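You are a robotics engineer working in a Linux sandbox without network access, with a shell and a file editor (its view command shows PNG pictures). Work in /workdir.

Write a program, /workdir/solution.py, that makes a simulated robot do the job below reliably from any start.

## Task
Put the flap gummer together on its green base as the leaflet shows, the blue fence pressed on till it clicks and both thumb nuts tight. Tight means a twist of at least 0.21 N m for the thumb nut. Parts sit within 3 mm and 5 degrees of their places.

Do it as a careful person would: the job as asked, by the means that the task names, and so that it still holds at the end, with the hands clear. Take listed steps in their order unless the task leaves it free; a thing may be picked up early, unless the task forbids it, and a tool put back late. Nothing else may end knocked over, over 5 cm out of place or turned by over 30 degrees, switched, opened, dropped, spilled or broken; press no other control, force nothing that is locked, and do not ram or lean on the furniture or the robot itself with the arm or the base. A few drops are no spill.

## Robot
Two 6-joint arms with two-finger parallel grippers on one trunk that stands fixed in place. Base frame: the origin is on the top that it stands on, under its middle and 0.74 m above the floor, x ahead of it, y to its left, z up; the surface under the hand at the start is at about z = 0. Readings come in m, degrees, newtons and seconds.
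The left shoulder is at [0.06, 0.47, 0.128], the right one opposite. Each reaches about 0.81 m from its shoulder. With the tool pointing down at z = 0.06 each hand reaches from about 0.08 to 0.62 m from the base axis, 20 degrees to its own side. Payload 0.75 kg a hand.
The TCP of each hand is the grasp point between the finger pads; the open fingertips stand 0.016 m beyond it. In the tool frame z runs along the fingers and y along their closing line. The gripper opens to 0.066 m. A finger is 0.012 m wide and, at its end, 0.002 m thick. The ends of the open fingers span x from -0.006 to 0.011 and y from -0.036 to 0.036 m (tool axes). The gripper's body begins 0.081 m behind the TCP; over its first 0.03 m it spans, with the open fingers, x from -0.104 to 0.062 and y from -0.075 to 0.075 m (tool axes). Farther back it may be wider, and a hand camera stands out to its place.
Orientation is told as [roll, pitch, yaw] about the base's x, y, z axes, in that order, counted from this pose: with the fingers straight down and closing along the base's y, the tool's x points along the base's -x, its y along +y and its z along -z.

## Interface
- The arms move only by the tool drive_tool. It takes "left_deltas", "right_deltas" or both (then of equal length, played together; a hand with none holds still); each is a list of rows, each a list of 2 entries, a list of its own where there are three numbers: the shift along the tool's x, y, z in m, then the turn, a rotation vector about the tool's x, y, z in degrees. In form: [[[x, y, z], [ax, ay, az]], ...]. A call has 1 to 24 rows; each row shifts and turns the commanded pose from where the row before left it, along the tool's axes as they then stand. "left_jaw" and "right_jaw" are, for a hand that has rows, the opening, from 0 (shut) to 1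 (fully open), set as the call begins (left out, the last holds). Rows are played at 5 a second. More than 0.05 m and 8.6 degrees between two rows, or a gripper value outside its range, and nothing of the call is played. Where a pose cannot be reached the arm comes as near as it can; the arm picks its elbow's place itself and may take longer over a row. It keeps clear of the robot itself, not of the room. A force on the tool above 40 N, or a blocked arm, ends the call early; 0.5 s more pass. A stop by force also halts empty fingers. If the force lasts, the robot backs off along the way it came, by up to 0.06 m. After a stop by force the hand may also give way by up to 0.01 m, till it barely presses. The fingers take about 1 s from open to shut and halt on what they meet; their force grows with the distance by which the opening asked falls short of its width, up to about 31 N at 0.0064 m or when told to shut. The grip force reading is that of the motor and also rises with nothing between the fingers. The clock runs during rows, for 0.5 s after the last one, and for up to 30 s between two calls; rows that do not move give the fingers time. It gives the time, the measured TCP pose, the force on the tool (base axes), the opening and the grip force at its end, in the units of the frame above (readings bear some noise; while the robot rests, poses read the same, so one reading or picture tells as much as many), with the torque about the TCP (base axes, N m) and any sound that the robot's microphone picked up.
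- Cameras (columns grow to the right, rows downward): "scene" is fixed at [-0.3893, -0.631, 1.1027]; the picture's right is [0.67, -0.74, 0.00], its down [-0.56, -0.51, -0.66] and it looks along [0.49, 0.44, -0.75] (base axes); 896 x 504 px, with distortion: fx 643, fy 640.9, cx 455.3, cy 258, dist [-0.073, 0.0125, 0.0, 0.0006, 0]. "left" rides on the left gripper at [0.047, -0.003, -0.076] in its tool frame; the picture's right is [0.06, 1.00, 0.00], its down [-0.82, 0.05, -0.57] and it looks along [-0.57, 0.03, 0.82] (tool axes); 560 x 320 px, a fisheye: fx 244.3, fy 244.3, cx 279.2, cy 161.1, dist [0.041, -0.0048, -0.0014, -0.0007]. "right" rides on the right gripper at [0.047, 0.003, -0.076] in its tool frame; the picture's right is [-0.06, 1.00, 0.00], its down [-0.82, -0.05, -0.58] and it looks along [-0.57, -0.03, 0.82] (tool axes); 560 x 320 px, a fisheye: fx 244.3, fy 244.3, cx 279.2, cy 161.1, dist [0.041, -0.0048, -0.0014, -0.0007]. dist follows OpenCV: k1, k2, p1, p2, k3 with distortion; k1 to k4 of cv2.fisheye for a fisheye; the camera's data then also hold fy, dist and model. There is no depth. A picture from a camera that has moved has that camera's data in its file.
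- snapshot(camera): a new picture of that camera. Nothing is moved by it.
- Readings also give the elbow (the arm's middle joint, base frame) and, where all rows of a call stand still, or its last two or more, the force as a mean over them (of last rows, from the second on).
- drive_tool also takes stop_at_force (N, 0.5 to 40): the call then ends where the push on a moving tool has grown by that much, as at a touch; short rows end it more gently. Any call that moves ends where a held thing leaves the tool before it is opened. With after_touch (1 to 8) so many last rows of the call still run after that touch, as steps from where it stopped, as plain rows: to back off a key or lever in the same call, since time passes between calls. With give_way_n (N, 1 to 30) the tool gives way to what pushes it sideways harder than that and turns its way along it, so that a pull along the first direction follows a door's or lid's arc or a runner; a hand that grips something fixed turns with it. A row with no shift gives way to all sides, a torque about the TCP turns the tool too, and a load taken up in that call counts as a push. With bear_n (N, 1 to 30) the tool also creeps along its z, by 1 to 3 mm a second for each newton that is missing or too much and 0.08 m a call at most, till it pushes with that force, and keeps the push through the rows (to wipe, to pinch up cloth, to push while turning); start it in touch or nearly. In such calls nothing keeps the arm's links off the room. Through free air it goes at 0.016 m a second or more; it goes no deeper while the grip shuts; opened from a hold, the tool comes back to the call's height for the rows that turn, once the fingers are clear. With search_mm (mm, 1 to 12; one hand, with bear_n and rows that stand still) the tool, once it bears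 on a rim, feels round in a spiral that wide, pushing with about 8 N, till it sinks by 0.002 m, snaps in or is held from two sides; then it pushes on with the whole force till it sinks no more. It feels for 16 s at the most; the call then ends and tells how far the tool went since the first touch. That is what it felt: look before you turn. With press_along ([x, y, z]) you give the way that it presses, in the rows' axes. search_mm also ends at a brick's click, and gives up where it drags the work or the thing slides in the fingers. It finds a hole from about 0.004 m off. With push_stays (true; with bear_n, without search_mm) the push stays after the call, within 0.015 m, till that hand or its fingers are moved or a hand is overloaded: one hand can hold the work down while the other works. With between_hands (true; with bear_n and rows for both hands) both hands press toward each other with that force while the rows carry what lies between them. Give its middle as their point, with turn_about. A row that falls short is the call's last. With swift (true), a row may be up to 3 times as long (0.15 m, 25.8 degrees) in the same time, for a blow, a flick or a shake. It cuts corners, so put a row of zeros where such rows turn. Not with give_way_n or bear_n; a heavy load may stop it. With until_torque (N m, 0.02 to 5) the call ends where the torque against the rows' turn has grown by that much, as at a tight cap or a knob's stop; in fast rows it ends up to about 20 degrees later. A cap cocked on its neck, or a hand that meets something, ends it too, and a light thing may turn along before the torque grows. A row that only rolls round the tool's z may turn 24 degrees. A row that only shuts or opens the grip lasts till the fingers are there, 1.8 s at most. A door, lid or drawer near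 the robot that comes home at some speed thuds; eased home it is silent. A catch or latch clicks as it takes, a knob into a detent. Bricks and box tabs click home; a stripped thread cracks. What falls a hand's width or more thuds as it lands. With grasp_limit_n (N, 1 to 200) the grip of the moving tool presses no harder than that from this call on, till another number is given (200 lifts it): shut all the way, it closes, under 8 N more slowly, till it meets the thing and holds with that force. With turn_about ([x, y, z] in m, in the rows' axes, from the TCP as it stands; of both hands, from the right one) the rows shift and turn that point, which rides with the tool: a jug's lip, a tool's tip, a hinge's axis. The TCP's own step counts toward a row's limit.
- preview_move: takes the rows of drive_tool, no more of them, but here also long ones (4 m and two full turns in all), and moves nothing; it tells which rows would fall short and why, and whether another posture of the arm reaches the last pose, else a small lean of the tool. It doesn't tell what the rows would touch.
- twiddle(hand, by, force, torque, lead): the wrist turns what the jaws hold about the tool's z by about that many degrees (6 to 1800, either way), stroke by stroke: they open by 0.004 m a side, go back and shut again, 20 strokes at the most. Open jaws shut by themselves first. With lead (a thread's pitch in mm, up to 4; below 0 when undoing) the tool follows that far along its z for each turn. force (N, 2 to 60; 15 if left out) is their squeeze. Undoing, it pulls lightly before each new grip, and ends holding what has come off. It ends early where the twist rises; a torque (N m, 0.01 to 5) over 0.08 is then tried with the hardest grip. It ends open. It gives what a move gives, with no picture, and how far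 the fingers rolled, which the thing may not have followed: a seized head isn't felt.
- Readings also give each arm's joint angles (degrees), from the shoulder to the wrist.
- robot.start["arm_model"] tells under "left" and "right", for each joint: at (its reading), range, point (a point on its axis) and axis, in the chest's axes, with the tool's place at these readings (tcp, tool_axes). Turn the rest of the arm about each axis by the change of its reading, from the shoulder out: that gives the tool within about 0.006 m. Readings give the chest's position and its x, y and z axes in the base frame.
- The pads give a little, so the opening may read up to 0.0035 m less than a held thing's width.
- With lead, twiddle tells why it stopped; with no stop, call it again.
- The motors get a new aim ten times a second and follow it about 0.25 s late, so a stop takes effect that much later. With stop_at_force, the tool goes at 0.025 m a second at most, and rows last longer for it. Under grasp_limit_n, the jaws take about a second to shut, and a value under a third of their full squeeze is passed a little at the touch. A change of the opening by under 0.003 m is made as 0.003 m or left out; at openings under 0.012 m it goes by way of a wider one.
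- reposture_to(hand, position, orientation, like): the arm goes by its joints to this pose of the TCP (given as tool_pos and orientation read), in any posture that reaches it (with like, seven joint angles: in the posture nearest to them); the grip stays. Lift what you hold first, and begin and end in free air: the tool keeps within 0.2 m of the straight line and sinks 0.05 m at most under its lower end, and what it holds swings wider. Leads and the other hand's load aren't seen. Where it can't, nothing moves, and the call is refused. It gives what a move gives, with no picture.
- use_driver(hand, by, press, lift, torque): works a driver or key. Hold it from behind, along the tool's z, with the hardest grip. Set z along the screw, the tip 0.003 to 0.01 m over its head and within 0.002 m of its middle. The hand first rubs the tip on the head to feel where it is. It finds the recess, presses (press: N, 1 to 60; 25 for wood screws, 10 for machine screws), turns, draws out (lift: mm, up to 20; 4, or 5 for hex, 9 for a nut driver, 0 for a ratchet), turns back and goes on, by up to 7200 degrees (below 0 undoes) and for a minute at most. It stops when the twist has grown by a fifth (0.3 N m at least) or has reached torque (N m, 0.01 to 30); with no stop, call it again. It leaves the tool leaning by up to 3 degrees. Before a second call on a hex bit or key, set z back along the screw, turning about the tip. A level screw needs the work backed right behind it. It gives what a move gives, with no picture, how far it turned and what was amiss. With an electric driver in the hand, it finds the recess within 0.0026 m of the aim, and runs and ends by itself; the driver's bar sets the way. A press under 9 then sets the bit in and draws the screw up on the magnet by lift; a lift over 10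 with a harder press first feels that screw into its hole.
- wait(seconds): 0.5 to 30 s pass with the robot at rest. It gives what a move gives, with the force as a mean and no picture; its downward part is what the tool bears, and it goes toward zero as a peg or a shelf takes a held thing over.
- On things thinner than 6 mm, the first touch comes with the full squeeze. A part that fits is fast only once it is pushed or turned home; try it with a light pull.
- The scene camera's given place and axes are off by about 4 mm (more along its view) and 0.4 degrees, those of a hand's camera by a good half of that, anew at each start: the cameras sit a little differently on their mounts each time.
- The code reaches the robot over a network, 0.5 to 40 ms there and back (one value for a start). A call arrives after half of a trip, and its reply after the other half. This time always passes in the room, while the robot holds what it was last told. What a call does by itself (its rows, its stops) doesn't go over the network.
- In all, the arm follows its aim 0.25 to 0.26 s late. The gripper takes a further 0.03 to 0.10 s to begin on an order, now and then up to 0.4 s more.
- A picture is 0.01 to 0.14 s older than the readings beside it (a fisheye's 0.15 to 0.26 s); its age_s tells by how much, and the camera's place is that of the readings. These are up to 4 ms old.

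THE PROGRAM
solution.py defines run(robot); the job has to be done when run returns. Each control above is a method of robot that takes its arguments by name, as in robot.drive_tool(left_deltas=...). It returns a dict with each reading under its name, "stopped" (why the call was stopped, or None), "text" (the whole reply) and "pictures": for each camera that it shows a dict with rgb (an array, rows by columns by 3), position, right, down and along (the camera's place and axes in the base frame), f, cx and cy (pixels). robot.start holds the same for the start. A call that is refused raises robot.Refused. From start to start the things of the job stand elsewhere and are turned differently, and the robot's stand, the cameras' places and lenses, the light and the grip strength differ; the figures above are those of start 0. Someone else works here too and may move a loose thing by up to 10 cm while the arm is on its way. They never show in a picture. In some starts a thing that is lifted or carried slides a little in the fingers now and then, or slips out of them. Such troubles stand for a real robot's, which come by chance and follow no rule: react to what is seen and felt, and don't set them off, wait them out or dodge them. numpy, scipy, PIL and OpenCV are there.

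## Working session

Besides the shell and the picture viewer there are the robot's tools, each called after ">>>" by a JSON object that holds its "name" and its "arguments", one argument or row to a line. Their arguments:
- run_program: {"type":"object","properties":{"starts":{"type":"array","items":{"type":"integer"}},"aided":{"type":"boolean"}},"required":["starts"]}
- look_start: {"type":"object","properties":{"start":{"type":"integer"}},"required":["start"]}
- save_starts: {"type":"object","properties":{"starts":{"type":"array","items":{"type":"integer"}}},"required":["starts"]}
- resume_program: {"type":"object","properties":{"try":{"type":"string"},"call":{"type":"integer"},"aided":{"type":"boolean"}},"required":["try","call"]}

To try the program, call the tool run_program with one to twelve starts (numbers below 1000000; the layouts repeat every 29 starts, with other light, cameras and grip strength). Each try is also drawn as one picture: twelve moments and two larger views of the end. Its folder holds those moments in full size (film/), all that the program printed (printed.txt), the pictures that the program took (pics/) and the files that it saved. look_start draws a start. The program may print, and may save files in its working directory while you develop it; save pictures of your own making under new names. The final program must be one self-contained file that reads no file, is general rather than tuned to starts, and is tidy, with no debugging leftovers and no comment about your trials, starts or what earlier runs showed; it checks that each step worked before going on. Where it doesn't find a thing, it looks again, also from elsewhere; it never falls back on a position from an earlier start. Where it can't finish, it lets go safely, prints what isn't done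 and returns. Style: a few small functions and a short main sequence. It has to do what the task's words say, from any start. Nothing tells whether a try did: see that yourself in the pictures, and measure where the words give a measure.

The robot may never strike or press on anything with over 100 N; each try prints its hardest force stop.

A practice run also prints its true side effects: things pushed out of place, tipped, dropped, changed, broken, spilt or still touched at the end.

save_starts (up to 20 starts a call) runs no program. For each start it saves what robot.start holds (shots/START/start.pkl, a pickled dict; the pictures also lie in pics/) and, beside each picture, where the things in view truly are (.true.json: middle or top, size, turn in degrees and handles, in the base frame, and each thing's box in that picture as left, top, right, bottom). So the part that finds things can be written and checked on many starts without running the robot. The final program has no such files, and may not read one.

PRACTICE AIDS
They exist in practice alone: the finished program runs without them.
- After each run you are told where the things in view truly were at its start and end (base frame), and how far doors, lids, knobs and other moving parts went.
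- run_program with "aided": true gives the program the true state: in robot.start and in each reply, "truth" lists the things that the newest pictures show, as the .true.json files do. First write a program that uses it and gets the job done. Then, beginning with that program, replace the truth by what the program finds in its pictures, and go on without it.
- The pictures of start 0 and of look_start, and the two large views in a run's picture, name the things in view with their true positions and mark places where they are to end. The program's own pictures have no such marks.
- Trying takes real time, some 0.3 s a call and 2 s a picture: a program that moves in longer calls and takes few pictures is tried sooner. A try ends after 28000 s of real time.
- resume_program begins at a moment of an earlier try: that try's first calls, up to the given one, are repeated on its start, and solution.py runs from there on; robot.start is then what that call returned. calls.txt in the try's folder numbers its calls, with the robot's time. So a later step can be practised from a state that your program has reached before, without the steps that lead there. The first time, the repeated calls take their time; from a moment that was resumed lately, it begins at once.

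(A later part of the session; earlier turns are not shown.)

```bash
cd /workdir && cat src/h_handling.py
```

```text
# ---------------------------------------------------------------- handling

def holds(arm):
    return arm.part is not None and -5 * MM < arm.width - arm.span < 3 * MM


def pinched(held, grip):
    """The pose in the hand nearest to held that the fingers allow: they centre a part and turn it square to them."""
    return step(vector(held @ grip) * [1, 0, 1, 0, 1, 0]) @ inv(grip)


def follow(bench, arm, part):
    """Look at a lying part and bring its pose up to date."""
    kind, view, around = part.kind, arm.look(), bench.bodies(part.middle, part)
    for slide in (3, 8):
        fit = fit_part(view, kind, part.pose, around, slide, slide, 0.7 + 2 * kind.rolls)
        say('   follow %.2f %.2f %d' % (fit.share, fit.colour, fit.count), inv(part.pose) @ fit.pose)  # dev
        if fit.share > 0.55 and fit.colour > 0.2 and fit.count > 40:
            part.pose = level(kind, fit.pose)
            return
    bench.forget(part)
    raise Trouble(f'the {kind.name} is not where it was')


def clear_rise(bench, arm):
    """How far to lift the hand so that it is free, with its part off any post."""
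    if arm.part and clearance(apply(arm.tool @ arm.held, arm.part.shape.dots)[None], 0, [Thing(POSTS, bench.base)])[0] < 0:
        return max(POSTS.high[2] + 0.015 - (arm.tool @ arm.held)[2, 3] + arm.part.kind.rise, LIFT)
    return LIFT


def pick(bench, move):
    arm, part, kind = move.arm, move.part, move.part.kind
    planned, turn, arm.grip, arm.span = part.pose, kind.turns[move.turn], kind.grips[move.grip], kind.widths[move.grip]
    bench.travel(arm, arm.inverse(raised(part.pose @ turn @ arm.grip, LIFT)), jaw=opening(arm.span))
    for height in (24 * MM, 5 * MM):
        follow(bench, arm, part)
        if norm(planned[:2, 3] - part.middle[:2]) > 0.016 or abs(wrap(heading(planned) - heading(part.pose))) > 10 * DEG:
            raise Trouble(f'the {kind.name} has been moved')
        arm.glide(raised(part.pose @ turn @ arm.grip, height), pace=7 * MM, hold=1)
    follow(bench, arm, part)
    grasp = part.pose @ turn @ arm.grip
    upright = inv(grasp) @ flat(*grasp[:3, 3])
    arm.trim(grasp @ upright, upright, 1.2 * MM)
    for _ in range(3):
        if abs(arm.tool[2, 3] - grasp[2, 3]) > 1.2 * MM:
            arm.dip(arm.tool[2, 3] - grasp[2, 3], learn=True)
    say('   grasp miss', inv(arm.tool) @ grasp)  # dev
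    arm.play(hold=2, jaw=0)
    arm.part, arm.held = part, pinched(inv(arm.tool) @ part.pose @ turn, arm.grip)
    say('   width %.1f' % (arm.width / MM), arm.held @ arm.grip)  # dev
    if not holds(arm):
        raise Trouble(f'the fingers missed the {kind.name}')
    arm.glide(raised(arm.tool, clear_rise(bench, arm)), pace=12 * MM, learn=False, hold=1)
    check_hold(bench, arm, arm.look(), 1.5)


def check_hold(bench, arm, view, doubt=0.6):
    """See how the part sits in the fingers; it may have slid."""
    if not holds(arm):
        raise Trouble(f'the {arm.part.kind.name} has slipped out')
    held = pinched(arm.held, arm.grip)
    body, around = [(arm.part.shape, arm.tool @ held)], bench.bodies(arm.tool[:3, 3])
    fit = fit_pose(view, body, seen_from(held, spread([doubt, 0.3, doubt], [0.3, doubt, 0.3])), around, coarse=False)
    say('   held %.2f %d' % (fit.share, fit.count), inv(arm.tool) @ fit.pose @ arm.grip)  # dev
    if fit.share < 0.75:
        wide = fit_pose(view, body, seen_from(held, spread([4, 0.4, 4], [0.4, 6, 0.4])), around)
        if wide.share > max(fit.share + 0.2, 0.55) and wide.count > 1.3 * fit.count:
            say('   held WIDE %.2f %d' % (wide.share, wide.count), inv(arm.tool) @ wide.pose @ arm.grip)  # dev
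            fit = wide
    arm.held = inv(arm.tool) @ fit.pose


def withdraw(arm, opening, rise):
    """Ease off, open the fingers and draw them straight up."""
    arm.steer([arm.q])
    arm.play(hold=2, jaw=opening)
    top = raised(arm.tool, rise)
    arm.glide(raised(arm.tool, 0.02), pace=5 * MM, learn=False)
    arm.glide(top, pace=15 * MM, learn=False, hold=1)


def release(arm, rise):
    part, arm.part = arm.part, None
    part.pose = level(part.kind, arm.tool @ arm.held)
    withdraw(arm, arm.span + (6 if part.kind.rolls else 9) * MM, rise)


def height(arm, goal):
    """How high the held part is over a goal."""
    return (inv(goal) @ arm.tool @ arm.held)[2, 3]


def lower(arm, goal, force):
    """Take the held part straight down toward a goal, till it bears on something."""
    aim = height(arm, goal)
    while arm.push < force and aim > -10 * MM:
        aim = max(aim - 12 * MM, min(aim - 2.5 * MM, -1 * MM))
        arm.glide(raised(goal @ inv(arm.held), aim), pace=4.5 * MM, learn=False)
        say('   lowered %.0f' % (aim / MM), inv(goal) @ arm.tool @ arm.held, brief(arm.reply, arm.side))  # dev


def put_down(bench, arm, goal):
    bench.travel(arm, arm.inverse(raised(goal @ inv(arm.held), LIFT)))
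    check_hold(bench, arm, arm.look())
    arm.glide(raised(goal @ inv(arm.held), 10 * MM))
    lower(arm, raised(goal, 1.5 * MM), 5)
    release(arm, LIFT)


def view_of_base(bench, arm, view, base, around):
    fit = fit_base(bench, view, base, seen_from(inv(arm.tool) @ base, spread(2, 0.25)), around)
    say('   base %.2f %d' % (fit.share, fit.count), inv(base) @ fit.pose)  # dev
    return fit


def line_up(bench, arm, entry, base):
    """Bring the held part just over the pose entry on the base; gives the base's pose as seen from there."""
    for _ in range(5):
        view = arm.look()
        check_hold(bench, arm, view)
        fit = view_of_base(bench, arm, view, base, [(arm.part.shape, arm.tool @ arm.held)])
        if fit.share < 0.45:
            raise Trouble('the base does not show as it should')
        base = fit.pose
        miss = vector(inv(base @ entry) @ arm.tool @ arm.held)
        say('  over entry', step(miss))  # dev
        if 1.5 * MM < miss[2] < 9 * MM and norm(miss[:2]) < 4 * MM and norm(miss[3:5]) < 1.6 * DEG:
            break
        arm.glide(raised(base @ entry @ inv(arm.held), max(5 * MM, 0.15 * miss[2])), pace=6 * MM, hold=1)
    arm.trim(base @ entry, arm.held, 0.9 * MM)
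    return base


def slide_home(arm, goal):
    """Slide the held part down its guides, feeling for the way where it catches. Gives whether it got there."""
    felt = 0
    for catches in range(7):
        lower(arm, goal, 7)
        if height(arm, goal) < (1.3, 2.0, 3.0)[min(felt, 2)] * MM:
            return True
        felt += height(arm, goal) < 4 * MM
        if catches % 3 < 2:
            arm.bear(6, 4, search_mm=3 + catches % 3)
        else:
            aside = flat(yaw=2.4 * catches)[:3, 0] * 1.5 * MM
            arm.glide(pose(aside) @ raised(goal @ inv(arm.held), height(arm, goal) + 4 * MM), learn=False)
            arm.dip(7 * MM)
        say('  caught', catches, inv(goal) @ arm.tool @ arm.held, brief(arm.reply, arm.side))  # dev
    return False


def engage(bench, arm, seat, place):
    """Set the held part on its guides and slide it down them."""
    base, entry = bench.base, raised(place, seat.entry)
    for _ in range(2):
        base = line_up(bench, arm, entry, base)
        arm.dip(height(arm, base @ entry) + min(6 * MM, seat.entry - seat.stop))
        say('  dipped', inv(base @ entry) @ arm.tool @ arm.held, brief(arm.reply, arm.side))  # dev
        if slide_home(arm, base @ raised(place, seat.stop)):
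            return
        arm.glide(raised(base @ entry @ inv(arm.held), 20 * MM), pace=5 * MM, learn=False)
        arm.find_command()
        arm.play(hold=1)
    raise Trouble(f'the {seat.kind.name} does not go onto its guides')


def press_fence(arm):
    """Press the fence till it clicks, no harder than that takes: it overhangs the board's posts."""
    for force in (8, 10, 12, 15, 18):
        if not arm.heard('snap'):
            arm.bear(force, 8)
    if not arm.heard('snap'):
        raise Trouble('the paper fence does not click')


def inspect(bench, arm, part, seat):
    """Look at a part that was let go on its seat, and bring its pose up to date. Gives whether it sits right."""
    view, place = arm.look(), raised(seat.pose, seat.stop * (seat.kind is NUT))
    base = view_of_base(bench, arm, view, bench.base, [(part.shape, bench.base @ place)])
    fit = fit_part(view, part.kind, base.pose @ place, bench.built(base.pose), 2, 2, 2)
    miss = vector(inv(base.pose @ place) @ fit.pose)
    say('  check base %.2f part %.2f %.2f %d' % (base.share, fit.share, fit.colour, fit.count), step(miss))  # dev
    if fit.share > 0.5:
        part.pose = bench.base @ inv(base.pose) @ fit.pose
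    if base.share > 0.7:
        arm.note(view, base)
        bench.base = calibrate(bench.arms, bench.base)
    return fit.share > 0.35 and fit.colour > 0.2 and norm(miss[:2]) < 2.4 * MM and miss[2] < 4.5 * MM and abs(miss[4]) < 4 * DEG


def insert(bench, move):
    arm, seat = move.arm, move.seat
    bench.travel(arm, arm.inverse(raised(move.goal @ inv(arm.held), seat.hover)))
    arm.sounds.clear()
    engage(bench, arm, seat, inv(bench.base) @ move.goal)
    if seat.kind is FENCE:
        press_fence(arm)
    release(arm, seat.hover)
    for _ in range(3):
        if inspect(bench, arm, move.part, seat):
            move.part.seat = seat
            return
        arm.glide(raised(arm.tool, 0.02), hold=1, jaw=0.066)
    raise Trouble(f'the {seat.kind.name} does not sit right')


def fill(bench, seat):
    """Carry the next part on the way to filling a seat. Gives whether it is filled."""
    for kind, near in [*bench.lost.items(), (seat.kind, bench.base[:3, 3])]:
        if missing(bench, kind) and (kind in bench.lost or not bench.loose(kind)):
            bench.lost.pop(kind, None)
            search(bench, kind, near)
    move = next_move(bench, seat)
    if move.part is None:
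        raise Trouble(f'no hand can take the {seat.kind.name}')
    say(f'MOVE {move.part.kind.name} {move.arm.side} score {move.score:.1f} {"seat" if move.seat else "relay"} grip', move.part.kind.grips[move.grip] @ DOWN, 'from', move.part.pose, 'to', move.goal)  # dev
    pick(bench, move)
    if move.seat:
        insert(bench, move)
    else:
        put_down(bench, move.arm, move.goal)
    return bench.filled(seat)


# ---------------------------------------------------------------- thumb nuts

STROKE = 140 * DEG


def take_nut(bench, arm, seat, rise, heights=(0,)):
    """Bring the open fingers round a nut on its stud, by way of some heights, and shut them. Gives how high it stands."""
    for above in heights:
        view = arm.look()
        base = view_of_base(bench, arm, view, bench.base, []).pose
        fit = fit_pose(view, [(NUT.shape, base @ raised(seat.pose, rise))], spread([0.6, 0.6, 3], 0.3), bench.built(base, seat))
        rise = (inv(base @ seat.pose) @ fit.pose)[2, 3]
        aim = raised(flat(*fit.pose[:3, 3], heading(arm.tool @ DOWN)), above + 0.5 * MM) @ NUT.grips[0]
        say('   nut %.2f' % fit.share, inv(base @ seat.pose) @ fit.pose, 'aim', inv(arm.tool) @ aim)  # dev
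        if fit.share < 0.4:
            raise Trouble('the thumb nut does not show on its stud')
        if norm(aim[:3, 3] - arm.tool[:3, 3]) > 1.6 * MM:
            arm.glide(aim, pace=6 * MM, hold=1)
    arm.play(hold=1, jaw=0)
    if abs(arm.width - NUT.widths[0]) > 5 * MM:
        raise Trouble('the fingers missed the thumb nut')
    return rise


def pull_up(arm, idle):
    """Turn the nut on in small steps while it takes more twist; gives the most that it took, beyond the wrist's friction."""
    twists, most = [], 0
    for steps in range(12):
        arm.roll(arm.command[5] + 4 * DEG, 5)
        twists.append(arm.twist - idle)
        most = max(most, np.mean([0, *twists][-2:]))
        if most > 0.36 or (steps > 3 and most < 0.1):
            break
    say('  twists', np.round(twists, 2), 'idle', idle, 'w', arm.width)  # dev
    return most


def tighten(bench, seat):
    """Run a nut down its thread, stroke by stroke, and pull it up. Gives whether it is tight."""
    tools, opening = bench.base @ seat.pose @ NUT.turns @ NUT.grips[0], NUT.widths[0] + 11 * MM
    arm = max(bench.arms, key=lambda arm: ease(arm, tools, LIFT, opening, bench.room.things).max())
    bench.travel(arm, np.r_[arm.inverse(raised(tools[0], 0.05))[:5], -STROKE - 20 * DEG], jaw=opening)
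    say(f'MOVE tighten nut {arm.side} score 0 turn')  # dev
    idle = []
    for angle in np.linspace(-STROKE - 15 * DEG, -STROKE, 4):
        arm.roll(angle, 6)
        idle.append(arm.twist)
    rise, snug, tight = take_nut(bench, arm, seat, seat.stop / 2, (0.018, 0, 0)), False, False
    for _ in range(14):
        if snug or rise < 0.8 * MM:
            if tight := pull_up(arm, np.mean(idle)) > 0.28:
                break
        snug = arm.roll(STROKE, 16, until_torque=0.25)
        say('  stroke', (arm.read[5] / DEG).round(), arm.twist, arm.width, bool(snug))  # dev
        arm.play(hold=1, jaw=opening)
        arm.roll(-STROKE, 23)
        rise = take_nut(bench, arm, seat, rise)
    withdraw(arm, opening, LIFT)
    if tight and rise > 3.5 * MM:
        raise Trouble('the thumb nut is stuck short of the tie bar')
    return tight


# ---------------------------------------------------------------- the job

def recover(bench):
    """After some trouble: raise the hands, and lay down what is still held."""
    for arm in bench.arms:
        if arm.part and not holds(arm):
            arm.part.pose = arm.tool @ arm.held
            bench.forget(arm.part)
            arm.part = None
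        if not arm.part:
            arm.play(hold=2, jaw=max(arm.width + 8 * MM, 0.03))
        if arm.tool[2, 3] < 0.19:
            try:
                arm.glide(raised(arm.tool, clear_rise(bench, arm)), learn=False)
            except Trouble:
                arm.dip(-0.03)
        if arm.part:
            things = bench.obstacles()
            spots, scores = free_spots(bench, arm.part.kind, things, True)
            scores = scores + ease(arm, spots @ inv(arm.held), LIFT, opening(arm.span), things)
            put_down(bench, arm, spots[scores.argmax()])


def insist(bench, work, seat):
    """Repeat some work on a seat till it is done, recovering from each trouble."""
    checkpoint(bench, seat, work)  # dev
    troubles, calm = 0, True
    for _ in range(14):
        try:
            if not calm:
                recover(bench)
            calm = True
            if work(bench, seat):
                return
        except Trouble as trouble:
            print(trouble)
            troubles, calm = troubles + 1, False
            if troubles == 6:
                break
    raise Trouble(f'giving up on the {seat.kind.name}')


def stand_back(bench):
    """Leave the hands empty and clear of the work."""
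    for _ in range(3):
        try:
            recover(bench)
            for arm in bench.arms:
                bench.park(arm)
            return
        except Trouble as trouble:
            print(trouble)


def run(robot):
    bench = Bench(robot)
    steps = [*((fill, seat) for seat in LEAFLET), *((tighten, seat) for seat in LEAFLET if seat.kind is NUT)]
    try:
        find_base(bench)
        survey(bench)
        say('base', bench.base)  # dev
        for arm in bench.arms: say('offsets', (arm.offsets / DEG).round(1))  # dev
        for part in bench.parts: say(part.kind.name, part.pose)  # dev
        while steps:
            insist(bench, *steps[0])
            steps.pop(0)
    except Trouble as trouble:
        print(f'{trouble}; not done:', ', '.join(f'{work.__name__} {seat.kind.name}' for work, seat in steps))
    stand_back(bench)
```

```bash
cd /workdir && cat src/a_geometry.py src/b_parts.py
```

```text
from functools import cached_property

import cv2
import numpy as np
from scipy.optimize import least_squares
from scipy.sparse.csgraph import dijkstra
from scipy.spatial.transform import Rotation

MM = 1e-3
DEG = np.pi / 180
UP = np.array([0.0, 0.0, 1.0])
DOWN = np.diag([-1.0, 1.0, -1.0, 1.0])
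inv = np.linalg.inv
norm = np.linalg.norm


class Trouble(Exception):
    """Something did not go as it should."""


# ---------------------------------------------------------------- poses

def pose(shift=(0, 0, 0), turn=(0, 0, 0)):
    """A 4 x 4 pose from a shift and a rotation vector."""
    T = np.eye(4)
    T[:3, :3] = cv2.Rodrigues(np.array(turn, float))[0]
    T[:3, 3] = shift
    return T


def flat(x=0.0, y=0.0, z=0.0, yaw=0.0):
    return pose((x, y, z), (0, 0, yaw))


def tilted(roll=0.0, lean=0.0):
    return pose(turn=(roll * DEG, lean * DEG, 0))


def raised(T, height):
    return flat(z=height) @ T


def step(d):
    return pose(d[:3], d[3:])


def vector(T):
    """Shift and rotation vector of a pose, as six numbers."""
    return np.concatenate([T[..., :3, 3], Rotation.from_matrix(T[..., :3, :3]).as_rotvec()], -1)


def apply(T, points):
    return points @ T[:3, :3].T + T[:3, 3]


def unit(v):
    return v / np.maximum(norm(v, axis=-1, keepdims=True), 1e-12)


def heading(T):
    return np.arctan2(T[1, 0], T[0, 0])


def wrap(angle):
    return (angle + np.pi) % (2 * np.pi) - np.pi


# ---------------------------------------------------------------- shapes

def box(x0, x1, y0, y1, z0, z1, colour):
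    ring = np.array([[x0, y0], [x1, y0], [x1, y1], [x0, y1]], float)
    return np.c_[ring, [z0] * 4], np.c_[ring, [z1] * 4], colour


def slab(length, width, z0, z1, colour):
    return box(-length / 2, length / 2, -width / 2, width / 2, z0, z1, colour)


def rod(x, y, z0, z1, r, colour, r1=None):
    """An upright cylinder or cone."""
    a = np.linspace(0, 2 * np.pi, 24 if r > 6 else 16, endpoint=False)
    ring = np.c_[np.cos(a), np.sin(a)] * (1 + 3.3 / len(a) ** 2)
    return np.c_[ring * r + [x, y], a * 0 + z0], np.c_[ring * (r1 or r) + [x, y], a * 0 + z1], colour


def drum(x0, x1, r, colour):
    """A cylinder that lies along x."""
    low, high, _ = rod(0, 0, x0, x1, r, colour)
    return low[:, [2, 0, 1]], high[:, [2, 0, 1]], colour


def holes(x, z, r):
    """Two holes through a part of height z, at x and -x."""
    return [rod(at, 0, -0.05, z + 0.05, r, 'hole') for at in {x, -x}]


class Shape:
    """Convex solids, each given in mm by two rings of corners and a colour. Unless faceted, only its outline shows."""

    def __init__(self, *solids, faceted=True):
        self.faceted = faceted
        normals, offsets, ends, sides, self.first, owner = [], [], [], [], [], []
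        for index, (low, high, _) in enumerate(solids):
            low, high = np.array(low) * MM, np.array(high) * MM
            n, k = len(low), len(owner)
            i = np.arange(n)
            j = np.roll(i, -1)
            caps = [np.cross(r - r[0], r[j] - r[0]).sum(0) for r in (low, high)]
            facing = unit(np.vstack([np.cross(high[j] - low, high - low[j]), caps]))
            middles = np.vstack([(low + high + low[j] + high[j]) / 4, low.mean(0), high.mean(0)])
            facing *= np.sign(((middles - middles[-2:].mean(0)) * facing).sum(1))[:, None]
            normals.append(facing)
            offsets.append((middles * facing).sum(1))
            ends.append(np.stack([np.vstack([low, high, low]), np.vstack([low[j], high[j], high])], 1))
            sides.append(k + np.c_[np.r_[i, i, i], np.r_[i * 0 + n, i * 0 + n + 1, np.roll(i, 1)]])
            self.first.append(k)
            owner += [index] * (n + 2)
        self.normals, self.offsets = np.vstack(normals), np.concatenate(offsets)
        self.ends, self.sides, self.owner = np.vstack(ends), np.vstack(sides), np.array(owner)
        self.colours = [solid[2] for solid in solids]
        self.bores = np.array(self.colours) == 'hole'
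        self.crease = self.normals[self.sides].prod(1).sum(1) < 0.8
        self.low, self.high = self.ends.min((0, 1)), self.ends.max((0, 1))
        corners = [np.vstack(solid[:2]) * MM for solid in solids if solid[2] != 'hole']
        self.boxes = np.array([[c.min(0), c.max(0)] for c in corners])

    def cast(self, eye, rays, pierced):
        """Distance along each ray to the shape (inf for a miss), and the face that it meets. Pierced, its holes are open."""
        depth, face = np.full(len(rays), np.inf), np.zeros(len(rays), int)
        rays = np.where(abs(rays) < 1e-9, 1e-9, rays)
        bounds = (np.array([self.low, self.high]) - eye)[:, None] / rays
        near = np.flatnonzero(bounds.min(0).max(1) < bounds.max(0).min(1))
        slope = (rays[near] @ self.normals.T).astype(np.float32) + np.float32(1e-12)
        t = (self.offsets - self.normals @ eye).astype(np.float32) / slope
        entering = np.where(slope < 0, t, -np.inf)
        enter = np.maximum.reduceat(entering, self.first, axis=1)
        leave = np.minimum.reduceat(np.where(slope > 0, t, np.inf), self.first, axis=1)
        enter[(enter > leave) | (enter < 0)] = np.inf
        first = enter.argmin(1)[:, None]
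        out = np.take_along_axis(leave, first, 1)
        wall = np.where((enter < out) & (leave > out), out, np.inf).min(1)
        depth[near] = np.where(self.bores[first[:, 0]] & pierced, wall, enter.min(1))
        face[near] = np.where(self.owner == first, entering, -np.inf).argmax(1)
        return depth, face

    def outline(self, eye):
        """Numbers of the edges that can show from this eye: creases and silhouettes."""
        front = (self.normals @ eye > self.offsets)[self.sides]
        bore = self.bores[self.owner[self.sides[:, 0]]]
        return np.flatnonzero((self.crease & (front.any(1) | bore)) | ((front[:, 0] != front[:, 1]) & ~bore))

    @cached_property
    def dots(self):
        """Points that fill the shape's boxes."""
        grids = [np.meshgrid(*(np.linspace(a, b, int((b - a) / 0.02) + 2) for a, b in zip(*ends))) for ends in self.boxes]
        return np.vstack([np.stack(grid, -1).reshape(-1, 3) for grid in grids])


class Thing:
    """A shape at a place, to be given a berth of pad."""

    def __init__(self, shape, T, pad=0.0):
        self.shape, self.pose, self.pad = shape, T, pad


def clearance(balls, radii, things, most=0.04):
    """The least gap between each set of balls and some things."""
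    points, radii = balls.reshape(-1, 3).astype(np.float32), np.broadcast_to(radii, balls.shape[:-1]).ravel()
    gap = np.full(len(points), most)
    for thing in things:
        shape, local = thing.shape, apply(inv(thing.pose).astype(np.float32), points)
        x, y, z = np.maximum(np.float32(shape.low) - local, local - np.float32(shape.high)).T
        near = np.flatnonzero(np.maximum(np.maximum(x, y), z) < radii + thing.pad + gap)
        out = np.maximum(shape.boxes[:, 0] - local[near, None], local[near, None] - shape.boxes[:, 1])
        distance = (norm(np.maximum(out, 0), axis=-1) + np.minimum(out.max(-1), 0)).min(1)
        gap[near] = np.minimum(gap[near], distance - radii[near] - thing.pad)
    return gap.reshape(balls.shape[:-1]).min(-1)


# ---------------------------------------------------------------- the kit

# Red, green and blue against the table; how far an edge can be relied on; how much hue and brightness vary.
COLOURS = {
    'table': (1.0, 1.0, 1.0, 1.0, 0.02, 0.5), 'hole': (0.22, 0.21, 0.21, 0.9, 0.1, 1.0),
    'green': (0.34, 0.46, 0.48, 1.0, 0.045, 0.6), 'white': (1.12, 1.15, 1.24, 0.8, 0.022, 0.35),
    'black': (0.32, 0.34, 0.39, 1.0, 0.05, 0.7), 'blue': (0.4, 0.58, 1.0, 1.0, 0.12, 0.9),
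    'brass': (0.95, 0.77, 0.33, 1.0, 0.11, 0.9), 'red': (0.88, 0.37, 0.36, 1.0, 0.08, 0.7),
    'brown': (0.75, 0.55, 0.41, 1.0, 0.04, 0.5), 'grey': (0.7, 0.76, 0.89, 0.9, 0.028, 0.45),
    'alloy': (1.13, 1.19, 1.35, 0.5, 0.028, 0.45), 'steel': (0.9, 0.93, 1.0, 0.2, 0.1, 1.0),
    'wood': (1.0, 0.82, 0.68, 0.9, 0.04, 0.5), 'finger': (0.24, 0.24, 0.27, 0.99, 0.1, 1.0),
}
SHADED_TABLE = (0.82, 0.82, 0.82, 1.0)
BOTH = (1, -1)
LEANS = (0, *(s * lean for lean in (6, 13, 20, 27, 34, 41, 48, 54) for s in BOTH))


def finger_shape(width):
    solids = []
    for s in BOTH:
        y = s * (width / 2 / MM + np.array([0, 0.8, 4.2, 26.9, 6.1, 24.2]))
        solids.append(([(8.3, y[0], 16), (8.3, y[1], 16), (-1.6, y[1], 16), (-1.6, y[0], 16)],
                       [(20.7, y[2], -45), (20.7, y[3], -45), (-19, y[3], -45), (-19, y[2], -45)], 'finger'))
        low, high, _ = drum(y[4], y[5], 9.75, 'finger')
        solids.append((*(ring[:, [1, 0, 2]] + [18.2, 0, -51.2] for ring in (low, high)), 'finger'))
        solids.append(box(-21, 22, y[2] + s, y[5], -80, -45, 'finger'))
    return Shape(*solids, faceted=False)


def pin(x, y, z0, z1):
    return rod(x, y, z0, z1 - 2, 4, 'steel'), rod(x, y, z1 - 2, z1, 4, 'steel', 2.5)


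def base_shape():
    solids = [slab(174.7, 198.4, 0, 12, 'green')]
    for s in BOTH:
        solids += [box(-12, 12, s * 98, s * 122, 0, 8, 'green'), box(-11.5, 11.5, s * 51.3, s * 54.3, 12, 16.5, 'green'),
                   *pin(19, s * 72, 12, 129), *pin(-19, s * 72, 12, 100)]
        for t in BOTH:
            solids += [rod(t * 60, s * 40, 12, 52, 7.8, 'green'), *pin(t * 60, s * 40, 52, 61),
                       box(t * 27.5, t * 30.5, s * 22, s * 40, 12, 16.5, 'green')]
    return Shape(*solids)


def pan_shape():
    corners = [(s * x, t * y) for s, t in ((1, 1), (-1, 1), (-1, -1), (1, -1))
               for x, y in ((50, 21.5), (48.7, 24.7), (45.5, 26))[::s * t]]
    return Shape((np.c_[corners, [0] * 12], np.c_[corners, [22] * 12], 'brass'), faceted=False)


def block_shape():
    cheeks = [box(s * 4.3, s * 28, -9, 9, 27.5, 36.5, 'white') for s in BOTH]
    for _, top, _ in cheeks:
        top[[0, 3], 0] *= 1.55
    return Shape(slab(56, 18, 0, 27.5, 'white'), *cheeks, *holes(19, 36.5, 4.6))


def roller_shape(colour, radius, *more):
    axles = [drum(s * a, s * b, r, 'steel') for s in BOTH for a, b, r in ((40, 83, 4), (58.4, 61.6, 6.6))]
    return Shape(drum(-40, 40, radius, colour), *axles, *more, faceted=False)


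def grip_pose(x, depth, across, roll, lean, yaw, off_axis=3):
    """The tool's pose on a part, with the fingertips reaching down to a height; in mm and degrees."""
    height = depth + 6 * np.cos(lean * DEG) + 5 * abs(np.sin(lean * DEG)) + 31 * abs(np.sin(roll * DEG))
    return (flat(x * MM, 0, height * MM, across * DEG) @ tilted(roll) @ tilted(lean=lean) @ flat(yaw=yaw * DEG)
            @ DOWN @ pose((-off_axis * MM, 0, -10 * MM)))


class Kind:
    """A kind of part, in mm. Its frame has x along it and lies in its underside; a roller's lies on its axis.

    face: length, width and height of what shows from above. holes: their distance from the middle.
    depth: how low the fingertips go. along: where they may, the best place first.
    ends: place, depth and width of grips along its length. symmetry: in how many turns it looks the same.
    """

    def __init__(self, name, count, shape, face, depth=0, along=(0,), ends=(), holes=None, symmetry=2):
        self.name, self.count, self.shape, self.holes, self.symmetry = name, count, shape, holes, symmetry
        self.face, self.colour, self.rise = np.array(face) * MM, shape.colours[0], max(-shape.boxes[0, 0, 2], 0)
        self.rolls, width = self.rise > 0, 2 * shape.boxes[0, 1, 1] / MM
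        rolls = (0, -13, 13, -26, 26, -39, 39) if self.rolls else (0,)
        self.turns = np.array([tilted(roll) @ flat(yaw=2 * np.pi * k / symmetry) for roll in rolls for k in range(symmetry)])
        self.turn_merit = -(np.repeat(rolls, symmetry) / 20) ** 2
        places = [(x, depth, 0, 0, width) for x in along] + [(x, low, 90, 0, span) for x, low, span in ends]
        places += [(x, 0.5, 0, roll, width) for x in along for roll in (-7.5, -4, 4, 7.5) if face[0] > 120]
        x, depth, across, roll, width, lean, yaw = np.array([(*at, lean, yaw) for at in places for lean in LEANS for yaw in (0, 180)]).T
        self.grips = np.array([grip_pose(*row, 3 if symmetry < 3 else 1) for row in zip(x, depth, across, roll, lean, yaw)])
        self.widths = width * MM
        self.merit = -np.where(across, 2 + abs(x) / 5, (abs(x - along[0]) / 15) ** 1.5) - (lean / 13) ** 2 - abs(roll)
        self.seating = np.flatnonzero((across == 0) & (roll == 0) & (abs(x) < 35) & (abs(lean) <= (30 if symmetry < 3 else 0)))


WIDE = (0, -15, 15, -30, 30, -45, 45, -58, 58)
BASE = Kind('base', 1, base_shape(), (175, 198, 12))
POSTS = Shape(*(box(-24, 24, s * 66, s * 78, 0, 129, 'steel') for s in BOTH))
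REST = Kind('roller rest', 1, Shape(slab(164, 120, 0, 6, 'wood'), *(box(s * 67, s * 77, -60, 60, 6, 34, 'wood') for s in BOTH)),
            (164, 120, 6))
PAN = Kind('paste pan', 1, pan_shape(), (100, 52, 14), 13, (0, -12, 12, -24, 24, -36, 36), [(49, 7, 2), (-49, 7, 2)])
BLOCK = Kind('bearing block', 4, block_shape(), (56, 18, 36.5), 25, (16, 11), [(0, 17, 56)], 19)
GUMMER = Kind('gumming roller', 1, roller_shape('brass', 18, drum(87, 100, 21, 'black')), (80, 36, 22), -3.5,
              (5, -8, 18, -20, 30), symmetry=1)
RUBBER = Kind('rubber roller', 1, roller_shape('red', 18), (80, 36, 22), -7, WIDE[:5])
FEED = Kind('feed board', 1, Shape(slab(140, 48, 0, 10, 'brown'), *holes(40, 10, 4.5), *(rod(58, s * 13, 10, 20, 3, 'steel') for s in BOTH)),
            (140, 48, 10), 2, WIDE, holes=40, symmetry=1)
DELIVERY = Kind('delivery board', 1, Shape(slab(140, 48, 0, 10, 'grey'), *holes(40, 10, 4.5)), (140, 48, 10), 2, WIDE, holes=40)
FENCE = Kind('paper fence', 1, Shape(slab(44, 14, 0, 16, 'blue'), *holes(13, 16, 3.4)), (44, 14, 16), 4, (0,), [(0, 4, 44)], 13)
CAP = Kind('bearing cap', 2, Shape(slab(56, 18, 0, 16, 'black'), *holes(19, 16, 4.6)), (56, 18, 16), 3.5, (14, 7), [(0, 3.5, 56)], 19)
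BAR = Kind('tie bar', 1, Shape(slab(176, 24, 0, 10, 'alloy'), *holes(72, 10, 4.5)), (176, 24, 10), 2, WIDE, holes=72)
NUT = Kind('thumb nut', 2, Shape(rod(0, 0, 3.6, 15, 15.15, 'brass'), rod(0, 0, 0, 3.6, 8, 'brass'), *holes(0, 15, 4.15), faceted=False),
           (27, 27, 15), 3.5, holes=0, symmetry=12)
KINDS = (GUMMER, RUBBER, PAN, FEED, DELIVERY, BAR, BLOCK, CAP, FENCE, NUT, REST)


class Seat:
    """A part's place on the base; how far above it the part first meets its guides, and where it stops by itself."""

    def __init__(self, kind, x, y, z, yaw, entry, stop=0):
        self.kind, self.pose, self.entry, self.stop = kind, flat(x * MM, y * MM, z * MM, yaw * DEG), entry * MM, stop * MM
        self.hover = max(self.entry + 0.025, (0.145 if kind.rolls else 0.09) - z * MM)


LEAFLET = (
    Seat(PAN, 0, 0, 12, 90, 5),
    *(Seat(BLOCK, 0, s * 72, 12, 0, 117) for s in BOTH),
    Seat(GUMMER, 0, 0, 43.5, -90, 12),
    Seat(FEED, -60, 0, 52, 90, 9),
    Seat(DELIVERY, 60, 0, 52, 90, 9),
    Seat(FENCE, -60, 58, 62, 0, 10, 3),
    *(Seat(BLOCK, 0, s * 72, 48.5, 0, 80.5) for s in BOTH),
    Seat(RUBBER, 0, 0, 80, 90, 12),
    *(Seat(CAP, 0, s * 72, 85, 0, 44) for s in BOTH),
    Seat(BAR, 19, 0, 101, 90, 28),
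    *(Seat(NUT, 19, s * 72, 111, 0, 18, 7) for s in BOTH),
)
```

```bash
cd /workdir && cat src/c_vision.py src/e_room.py
```

```text
# ---------------------------------------------------------------- pictures

class View:
    """A picture, scaled so that the table reads (1, 1, 1), with its camera and what hides parts of it."""

    def __init__(self, picture, camera, hiding=()):
        self.pose, self.hiding = camera, list(hiding)
        self.focal = np.array([picture['f'], picture['fy']])
        self.centre = np.array([picture['cx'], picture['cy']])
        self.dist, self.fisheye = np.array(picture['dist'], float), picture['model'] == 'fisheye'
        self.rgb, self.range = picture['rgb'], 0.6 if self.fisheye else 3.0
        self.size = np.array(self.rgb.shape[1::-1])
        self.image = self.rgb.astype(np.float32) / self.table_colour()
        self.slopes = {}

    def lens(self, square):
        k = self.dist if self.fisheye else np.r_[self.dist[[0, 1, 4]], 0]
        return 1 + square * (k[0] + square * (k[1] + square * (k[2] + square * k[3])))

    def project(self, points):
        """Pixels of points in the room."""
        X = (points - self.pose[:3, 3]) @ self.pose[:3, :3]
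        r = np.hypot(X[..., 0], X[..., 1]) + 1e-9
        off_axis = np.minimum(np.arctan2(r, X[..., 2]), 1.5 if self.fisheye else 1.0)
        a = off_axis if self.fisheye else np.tan(off_axis)
        return X[..., :2] * (a * self.lens(a * a) / r)[..., None] * self.focal + self.centre

    def rays(self, pixels):
        m = (pixels - self.centre) / self.focal
        a = r = norm(m, axis=-1) + 1e-9
        for _ in range(4):
            a = r / self.lens(np.minimum(a * a, 2.2))
        a = a if self.fisheye else np.arctan(a)
        return np.concatenate([m * (np.sin(a) / r)[..., None], np.cos(a)[..., None]], -1) @ self.pose[:3, :3].T

    def ground(self, pixels, z=0.0):
        """Where the rays of these pixels meet the level z."""
        rays, eye = self.rays(pixels), self.pose[:3, 3]
        return eye + rays * ((z - eye[2]) / np.minimum(rays[..., 2], -0.02))[..., None]

    def inside(self, pixels, margin=3):
        within = ((pixels >= margin) & (pixels < self.size - 1 - margin)).all(-1)
        return within & (norm(pixels - self.centre, axis=-1) < 276 - margin) if self.fisheye else within

    def grid(self, gap):
        return np.stack(np.meshgrid(*(np.arange(0, n, gap) for n in self.size)), -1)

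    def table_colour(self):
        spots = self.ground(self.grid(4))
        rgb = self.rgb[::4, ::4].astype(np.float32) + 1
        tint = rgb[..., 2] / rgb[..., 0]
        likely = (abs(spots[..., 0] - 0.27) < 0.33) & (abs(spots[..., 1]) < 0.7) & (tint > 0.62) & (tint < 1.0)
        likely &= rgb[..., 1] > 0.62 * np.percentile(rgb[..., 1], 92)
        return np.median(rgb[likely] if likely.sum() > 50 else rgb.reshape(-1, 3), axis=0)

    @cached_property
    def clear(self):
        """Which pixels show the room, and not the fingers or the lens's rim."""
        pixels = self.grid(4).astype(float) + 1.5
        hidden = self.trace(self.rays(pixels).reshape(-1, 3), self.hiding)[1].reshape(pixels.shape[:2]) >= 0
        hidden = cv2.dilate((hidden | ~self.inside(pixels, 0)).astype(np.uint8), np.ones((3, 3)))
        return cv2.resize(1 - hidden, tuple(self.size), interpolation=cv2.INTER_NEAREST).astype(np.float32)

    def slope(self, blur):
        """Colour gradients along the columns and rows, scaled to the height of a step."""
        if blur not in self.slopes:
            soft = cv2.GaussianBlur(self.image, (0, 0), blur) * np.hypot(blur, 1.3) * 2.5 / 8
            self.slopes[blur] = np.stack([cv2.Sobel(soft, -1, 1, 0), cv2.Sobel(soft, -1, 0, 1)], 2)
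        return self.slopes[blur]

    def trace(self, rays, bodies):
        """For each ray: the distance to the nearest body, that body's number, its colour and its normal."""
        depth, which = np.full(len(rays), np.inf), np.full(len(rays), -1)
        colour, normal = np.tile(SHADED_TABLE, (len(rays), 1)), np.tile(UP, (len(rays), 1))
        for index, (shape, T) in enumerate(bodies):
            d, face = shape.cast(apply(inv(T), self.pose[:3, 3]), rays @ T[:3, :3], T[2, 3] > 0.02)
            hit = d < depth
            depth[hit], which[hit] = d[hit], index
            colour[hit] = np.array([COLOURS[name][:4] for name in shape.colours])[shape.owner[face[hit]]]
            normal[hit] = shape.normals[face[hit]] @ T[:3, :3].T if shape.faceted else UP
        colour[:, :3] *= 0.68 + 0.32 * normal[:, 2:]
        return depth, which, colour, normal


class Edges:
    """Points along the visible edges of some bodies, with the step in colour to expect across each."""

    def __init__(self, view, bodies, around=(), gap=2.5, most=900):
        eye = view.pose[:3, 3]
        ends = np.vstack([apply(T, shape.ends[shape.outline(apply(inv(T), eye))]) for shape, T in bodies])
        tips = view.project(ends)
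        length = np.minimum(norm(tips[:, 1] - tips[:, 0], axis=1), 500)
        total = np.r_[0, np.cumsum(length)]
        marks = np.arange(gap / 2, total[-1], max(gap, total[-1] / most / 3))
        i = np.searchsorted(total, marks) - 1
        along = ends[i, 1] - ends[i, 0]
        points = ends[i, 0] + along * ((marks - total[i]) / length[i])[:, None]
        keep = view.inside(view.project(points))
        points, along = points[keep], along[keep]
        pixels = view.project(points)
        across = unit(view.project(points + 1e-3 * along) - pixels)[:, ::-1] * [1, -1]
        rays = view.rays(pixels + np.array([0, -1, 1])[:, None, None] * across).reshape(-1, 3)
        depth, which, colour, normal = (a.reshape(3, len(points), *a.shape[1:])
                                        for a in view.trace(rays, [*bodies, *around]))
        distance = norm(points - eye, axis=1)
        ours = (which >= 0) & (which < len(bodies))
        keep = (depth[0] > distance - 1.2 * MM) & ours[1:].any(0) & (ours | (depth > distance - 4 * MM)).all(0)
        change = colour[2, :, :3] - colour[1, :, :3]
        keep &= (norm(change, axis=1) > 0.12) | ((normal[1] * normal[2]).sum(1) < 0.7)
        for margin in (-3, 3):
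            keep[keep] = view.trace(view.rays(pixels[keep] + margin * across[keep]), view.hiding)[1] < 0
        self.points, self.pixels, self.across = points[keep], pixels[keep], across[keep]
        change = change[keep]
        self.expected = unit(change - 0.7 * change.mean(1, keepdims=True))
        self.height = (change * self.expected).sum(1)
        self.sure = np.minimum(self.height / 0.18, 1) * colour[1:, keep, 3].min(0)
        shaded = self.points[:, 2] < min(ends[..., 2].min() + 2.5 * MM, 9 * MM)
        self.weight = np.where(shaded, 0.25, 1.0) * (self.sure + 0.2)

    def response(self, steps):
        """How well measured colour steps (edge by sample by 3) fit the expected ones."""
        signed = (steps * self.expected[:, None]).sum(-1)
        return self.sure[:, None] * signed + (1 - self.sure[:, None]) * norm(steps, axis=-1)

    def motion(self, view, frame):
        """Pixel shifts of the points for each of the six small motions of a frame."""
        local = apply(inv(frame), self.points)
        moved = [view.project(apply(frame @ step(d), local)) for d in np.eye(6) * 1e-5]
        return (np.stack(moved, -1) - self.pixels[..., None]) / 1e-5

    def match(self, view, reach):
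        """Distance across each edge to the step that fits best, and that step's height."""
        offsets = np.arange(-reach - 0.5, reach + 0.51, 0.5)
        where = (self.pixels[:, None] + offsets[:, None] * self.across[:, None]).astype(np.float32)
        slopes = view.slope(0.8)
        steps = sum(cv2.remap(slopes[:, :, k], where, None, cv2.INTER_CUBIC) * self.across[:, k, None, None]
                    for k in (0, 1))
        g = np.maximum(self.response(steps), 0)
        before, here, after = g[:, :-2], g[:, 1:-1], g[:, 2:]
        peaks = ((here >= before) & (here > after)) * here
        best = (np.sqrt(peaks) * np.exp(-0.8 * (offsets[1:-1] / reach) ** 2)).argmax(1)
        fine = 0.25 * (before - after) / np.minimum(before - 2 * here + after, -1e-6)
        rows = np.arange(len(best))
        return offsets[1:-1][best] + np.clip(fine[rows, best], -0.3, 0.3), peaks[rows, best]


def spread(shift, turn):
    """The covariance of a pose that may be off by so many mm and degrees, about or along each axis."""
    return np.diag(np.r_[np.ones(3) * shift * MM, np.ones(3) * turn * DEG] ** 2)


def seen_from(T, doubt):
    """The covariance of a frame's pose, turned into that of a frame that rides on it at T."""
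    slopes = vector(inv(T) @ np.array([step(d) for d in np.eye(6) * 1e-4]) @ T).T / 1e-4
    return slopes @ doubt @ slopes.T


class Fit:
    """A fitted pose, with its information matrix and the share and number of edge points that agree."""

    def __init__(self, T, information=np.zeros((6, 6)), share=0.0, count=0):
        self.pose, self.information, self.share, self.count = T, information, share, count


def search_edges(view, edges, frame, doubt):
    """The small motion of a frame that lays the edges best on the picture, by sampling ever more narrowly."""
    random = np.random.default_rng(0)
    pick = np.sort(random.permutation(len(edges.points))[:260])
    motion, sure = edges.motion(view, frame)[pick], edges.sure[pick, None]
    height, across = edges.height[pick, None], edges.across[pick]
    mean, root = np.zeros(6), np.linalg.cholesky(doubt)
    for count in (1500, 700, 400, 300, 300):
        blur = np.clip(np.median(norm(motion @ root, axis=(1, 2))) / 4, 1, 4).round()
        tries = np.vstack([mean, mean + random.normal(size=(count, 6)) @ root.T])
        at = edges.pixels[pick, :, None] + motion @ tries.T
        u, v = (np.clip(at[:, k] + 0.5, 0, view.size[k] - 1).astype(int) for k in (0, 1))
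        steps = np.einsum('ptkc,pk->ptc', view.slope(blur)[v, u], across.astype(np.float32))
        signed = np.einsum('ptc,pc->pt', steps, edges.expected[pick])
        response = sure * signed + (1 - sure) * norm(steps, axis=-1)
        weight = np.sqrt(height + 0.1) * edges.weight[pick, None]
        score = (weight * np.tanh(1.5 * response / (height + 0.15))).sum(0) / weight.sum()
        score -= 0.004 * (tries @ inv(doubt) * tries).sum(1)
        best = tries[np.argsort(-score)[:count // 40]]
        mean = best[:3].mean(0)
        root = np.linalg.cholesky(0.9 * np.cov(best.T) + 0.1 * root @ root.T)
    return best[0]


def fit_pose(view, bodies, doubt, around=(), coarse=True):
    """Move bodies together till their edges lie on the picture. doubt: the covariance of the first one's pose."""
    first = frame = bodies[0][1]
    for reach in ((None, 3.5, 2.5, 2.0) if coarse else (3.5, 2.5, 2.0)):
        edges = Edges(view, [(shape, frame @ inv(first) @ T) for shape, T in bodies], around)
        if len(edges.points) < 12:
            return Fit(first)
        if reach is None:
            frame = frame @ step(search_edges(view, edges, frame, doubt))
            continue
        offset, height = edges.match(view, reach)
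        slope = np.einsum('pk,pkm->pm', edges.across, edges.motion(view, frame))
        weight, change = np.clip((height - 0.02) / 0.14, 0, 1) * edges.weight, np.zeros(6)
        prior, gone = inv(doubt), vector(inv(first) @ frame)
        for _ in range(8):
            robust = weight / (1 + ((offset - slope @ change) / (0.22 * reach)) ** 2)
            information = slope.T @ (slope * robust[:, None])
            change = np.linalg.solve(information + prior, slope.T @ (robust * offset) - prior @ gone)
        frame = frame @ step(change)
        agree = (abs(offset - slope @ change) < 1.0) & (height > 0.025 + 0.2 * edges.height * edges.sure)
        result = Fit(frame, information, np.average(agree, weights=edges.weight), agree.sum())
    return result


def likeness(image, name):
    """How well each pixel has a colour of the kit, from 0 to 1."""
    *colour, _, hue_range, light_range = COLOURS[name]
    total = image.sum(-1, keepdims=True) + 0.02
    hue = ((image / total - np.float32(colour) / sum(colour)) ** 2).sum(-1) / hue_range ** 2
    light = np.log(total[..., 0] / sum(colour)) ** 2 / light_range ** 2
    return 1 / (1 + (hue + light) ** 2)


def match_probes(probes, yaws, cell):
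    """The best sum of probes (map, x, y, weight) about each cell of some maps, and the turn at which it comes."""
    pad = int(max(np.hypot(x, y) for _, x, y, _ in probes) / cell) + 2
    padded = {id(layer): np.pad(layer.astype(np.float32), pad) for layer, *_ in probes}
    h, w = probes[0][0].shape
    best, turn = np.zeros((2, h, w), np.float32)
    for yaw in yaws:
        score = np.zeros_like(best)
        for layer, x, y, weight in probes:
            j, i = (apply(flat(yaw=yaw), np.array([x, y, 0]))[:2] / cell).round().astype(int) + pad
            cv2.scaleAdd(padded[id(layer)][i:i + h, j:j + w], weight, score, score)
        turn[score > best], best = yaw, np.maximum(best, score)
    return best, turn


def spot(view, kind, middle, reach, most=4, covers=()):
    """Likely poses, with scores, of a kind that lies within reach of a point: by its colour, outline and holes."""
    length, width, top = kind.face
    cell = 2.5 * MM if kind.holes is not None else width / 12
    steps = np.arange(-reach - length / 2, reach + length / 2, cell)
    cells = np.stack(np.meshgrid(middle[0] + steps, middle[1] + steps, top), -1)[:, :, 0].astype(np.float32)
    pixels = view.project(cells).astype(np.float32)
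    clear = view.clear.copy()
    for shape, T in covers:
        cv2.fillConvexPoly(clear, cv2.convexHull(view.project(apply(T, shape.ends[:72, 0])).astype(np.int32)), 0)
    seen = cv2.remap(clear, pixels, None, cv2.INTER_NEAREST) * (norm(cells - view.pose[:3, 3], axis=-1) < view.range)
    x, y, w, h = cv2.boundingRect(seen.astype(np.uint8))
    if min(w, h) < 8:
        return []
    cells, pixels, seen = (a[y:y + h, x:x + w] for a in (cells, pixels, seen))
    image = cv2.remap(view.image, pixels, None, cv2.INTER_LINEAR)
    like = (likeness(image, kind.colour) - 0.5) * seen
    face, rim = cv2.blur(like, (int(0.4 * width / cell) * 2 + 1,) * 2), cv2.blur(like, (3, 3))
    along, gap = np.linspace(-1, 1, int(length / width) + 1), 2.2 * cell
    probes = [(face, a * (length - width) / 2, 0, 1 / len(along)) for a in along]
    probes += [(rim, a * length * 0.4, s * (width / 2 + gap), -0.1) for a in (-1, 0, 1) for s in BOTH]
    probes += [(rim, s * (length / 2 + gap), t * width / 4, -0.1) for s in BOTH for t in BOTH]
    if kind.holes is not None:
        grey = image.mean(-1) + 0.03
        dots = 1 - grey / cv2.morphologyEx(grey, cv2.MORPH_CLOSE, cv2.getStructuringElement(cv2.MORPH_ELLIPSE, (7, 7)))
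        dots = np.minimum(cv2.GaussianBlur(dots * seen, (0, 0), 1.0), 0.4)
        probes += [(dots, s * kind.holes * MM, 0, 0.6) for s in BOTH]
    yaws = np.linspace(-0.1, 0.1, 5) if kind is BASE else np.arange(0, np.pi, 3.5 * cell / length)
    best, turn = match_probes(probes, yaws, cell)
    peaks = (best >= cv2.dilate(best, np.ones((9, 9)))) & (best > 0.3) & (norm(cells[..., :2] - middle[:2], axis=-1) < reach)
    found = sorted(zip(best[peaks], turn[peaks], cells[peaks]), key=lambda peak: -peak[0])[:most]
    return [(score, flat(*at[:2], kind.rise, yaw)) for score, yaw, at in found]


def colour_match(view, shape, T, around):
    """How well the picture has the shape's colours where the shape would show."""
    corners = view.project(apply(T, shape.ends[:, 0]))
    pixels = np.stack(np.meshgrid(*np.linspace(corners.min(0), corners.max(0), 40).T), -1).reshape(-1, 2)
    pixels = pixels[view.inside(pixels)]
    _, which, colour, _ = view.trace(view.rays(pixels), [(shape, T), *around, *view.hiding])
    u, v = pixels.round().astype(int).T
    scores = []
    for name in set(shape.colours) - {'steel', 'hole'}:
        shown = (which == 0) & (norm(unit(colour[:, :3]) - unit(np.array(COLOURS[name][:3])), axis=1) < 1e-3)
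        if shown.sum() > 5:
            scores.append(likeness(view.image[v[shown], u[shown]], name).mean())
    return np.prod(scores) ** (1 / len(scores)) if scores else 0.0


def fit_part(view, kind, T, around=(), slide=4, depth=3, tilt=1, ways=(0,)):
    """Fit a part that lies near the pose T, trying it turned in the given ways. The share also tells its colour."""
    fits = []
    for way in ways:
        start = T @ flat(yaw=way)
        doubt = spread([slide, slide, 1], [min(tilt, 2), tilt, 3.5])
        ray = unit(apply(inv(start), view.pose[:3, 3]))
        doubt[:3, :3] += np.outer(ray, ray) * (depth * MM / ray[2]) ** 2
        fit = fit_pose(view, [(kind.shape, start)], doubt, around)
        fit.colour = colour_match(view, kind.shape, fit.pose, around)
        fits.append(fit)
    return max(fits, key=lambda fit: fit.share * fit.count ** 0.5 * (fit.colour + 0.2))


# ---------------------------------------------------------------- the room

def upright(height, T, pad):
    return Thing(Shape(slab(1, 1, 0, height, 'black')), T, pad)


def level_at(height):
    return Thing(Shape(slab(4000, 4000, -1000, 0, 'table')), flat(z=height))


class Room:
    """A chart of where the table is bare, and the walls, leaflets and parts of the robot that stand on it."""

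    CELL = 5 * MM

    def __init__(self, arms):
        self.cells = np.stack(np.meshgrid(np.arange(-0.15, 0.95, self.CELL), np.arange(-0.9, 1.0, self.CELL), 0), -1)[:, :, 0]
        self.sum, self.weight = np.zeros((2, *self.cells.shape[:2]))
        self.known = self.sum > 0
        self.robot = [upright(20, flat(), 0.054), upright(70, flat(), 0.042), upright(500, flat(z=0.095) @ tilted(lean=-19), 0.03)]
        plate = Shape(slab(204, 90, 0, 20, 'black'), slab(90, 204, 0, 20, 'black'), slab(160, 160, 0, 20, 'black'))
        for arm in arms:
            self.robot += [Thing(plate, flat(*arm.shoulder[:2])), upright(90, flat(*arm.shoulder[:2]), 0.07)]
        self.span = abs(arms[0].shoulder[1]) + 0.105

    def chart(self, view):
        pixels = view.project(self.cells).astype(np.float32)
        distance = norm(self.cells - view.pose[:3, 3], axis=-1)
        weight = cv2.remap(view.clear, pixels, None, cv2.INTER_NEAREST) * (distance < view.range + 0.1) / distance ** 8
        self.sum += weight * cv2.remap(likeness(cv2.GaussianBlur(view.image, (0, 0), 1), 'table'), pixels, None, cv2.INTER_LINEAR)
        self.weight += weight
        self.bare = cv2.morphologyEx((self.sum > 0.62 * self.weight).astype(np.uint8), cv2.MORPH_OPEN, np.ones((2, 2))) > 0
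        self.erase([])
        x, y, _ = self.cells[self.free > 0.02].T
        self.corner = np.array([max(x.max(), 0.6), max(y.max(), self.span - 0.02)]) + 0.02
        walls = Shape(box(0, 1000, -3000, 1000, -1000, 2000, 'table'), box(-3000, 1000, 0, 1000, -1000, 2000, 'table'))
        self.things = [*self.robot, Thing(walls, flat(*self.corner)), *self.leaflets()]

    def erase(self, things):
        """Take things that are known by themselves off the chart, with their shadows."""
        self.known |= clearance(self.cells[:, :, None] + 0.01 * UP, 0, things) < 0.02
        self.free = cv2.distanceTransform((self.bare | self.known).astype(np.uint8), cv2.DIST_L2, 5) * self.CELL

    def leaflets(self):
        """Leaflets lean back toward the wall from a long straight edge with bare table before it and at its ends."""
        layer = cv2.GaussianBlur(np.where(self.weight > 0, self.bare - 0.5, 0), (0, 0), 1.5)
        probes = [(layer, x, y, weight / 27) for y in np.linspace(-0.19, 0.19, 9)
                  for x, weight in ((-0.01, 1), (0.01, -1), (0.06, -0.5), (0.12, -0.5))]
        probes += [(layer, 0.015, s * y, weight / 9) for s in BOTH for y, weight in ((0.222, 1), (0.198, -1))]
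        best, turn = match_probes(probes, np.arange(-10, 10.1) * DEG, self.CELL)
        best *= abs(self.corner[0] - 0.22 - self.cells[..., 0]) < 0.11
        peaks = (best >= cv2.dilate(best, np.ones((81, 41)))) & (best > 0.4)
        sheet = Shape(box(0, 100, -212, 212, 0, 305, 'white'))
        return [Thing(sheet, flat(*at, yaw) @ tilted(lean=26)) for at, yaw in zip(self.cells[peaks], turn[peaks])]

    def room_at(self, points):
        """How far these points are from anything but bare table."""
        j, i, _ = np.moveaxis(((points - self.cells[0, 0]) / self.CELL).round().astype(int), -1, 0)
        return self.free[np.clip(i, 0, self.free.shape[0] - 1), np.clip(j, 0, self.free.shape[1] - 1)]
```

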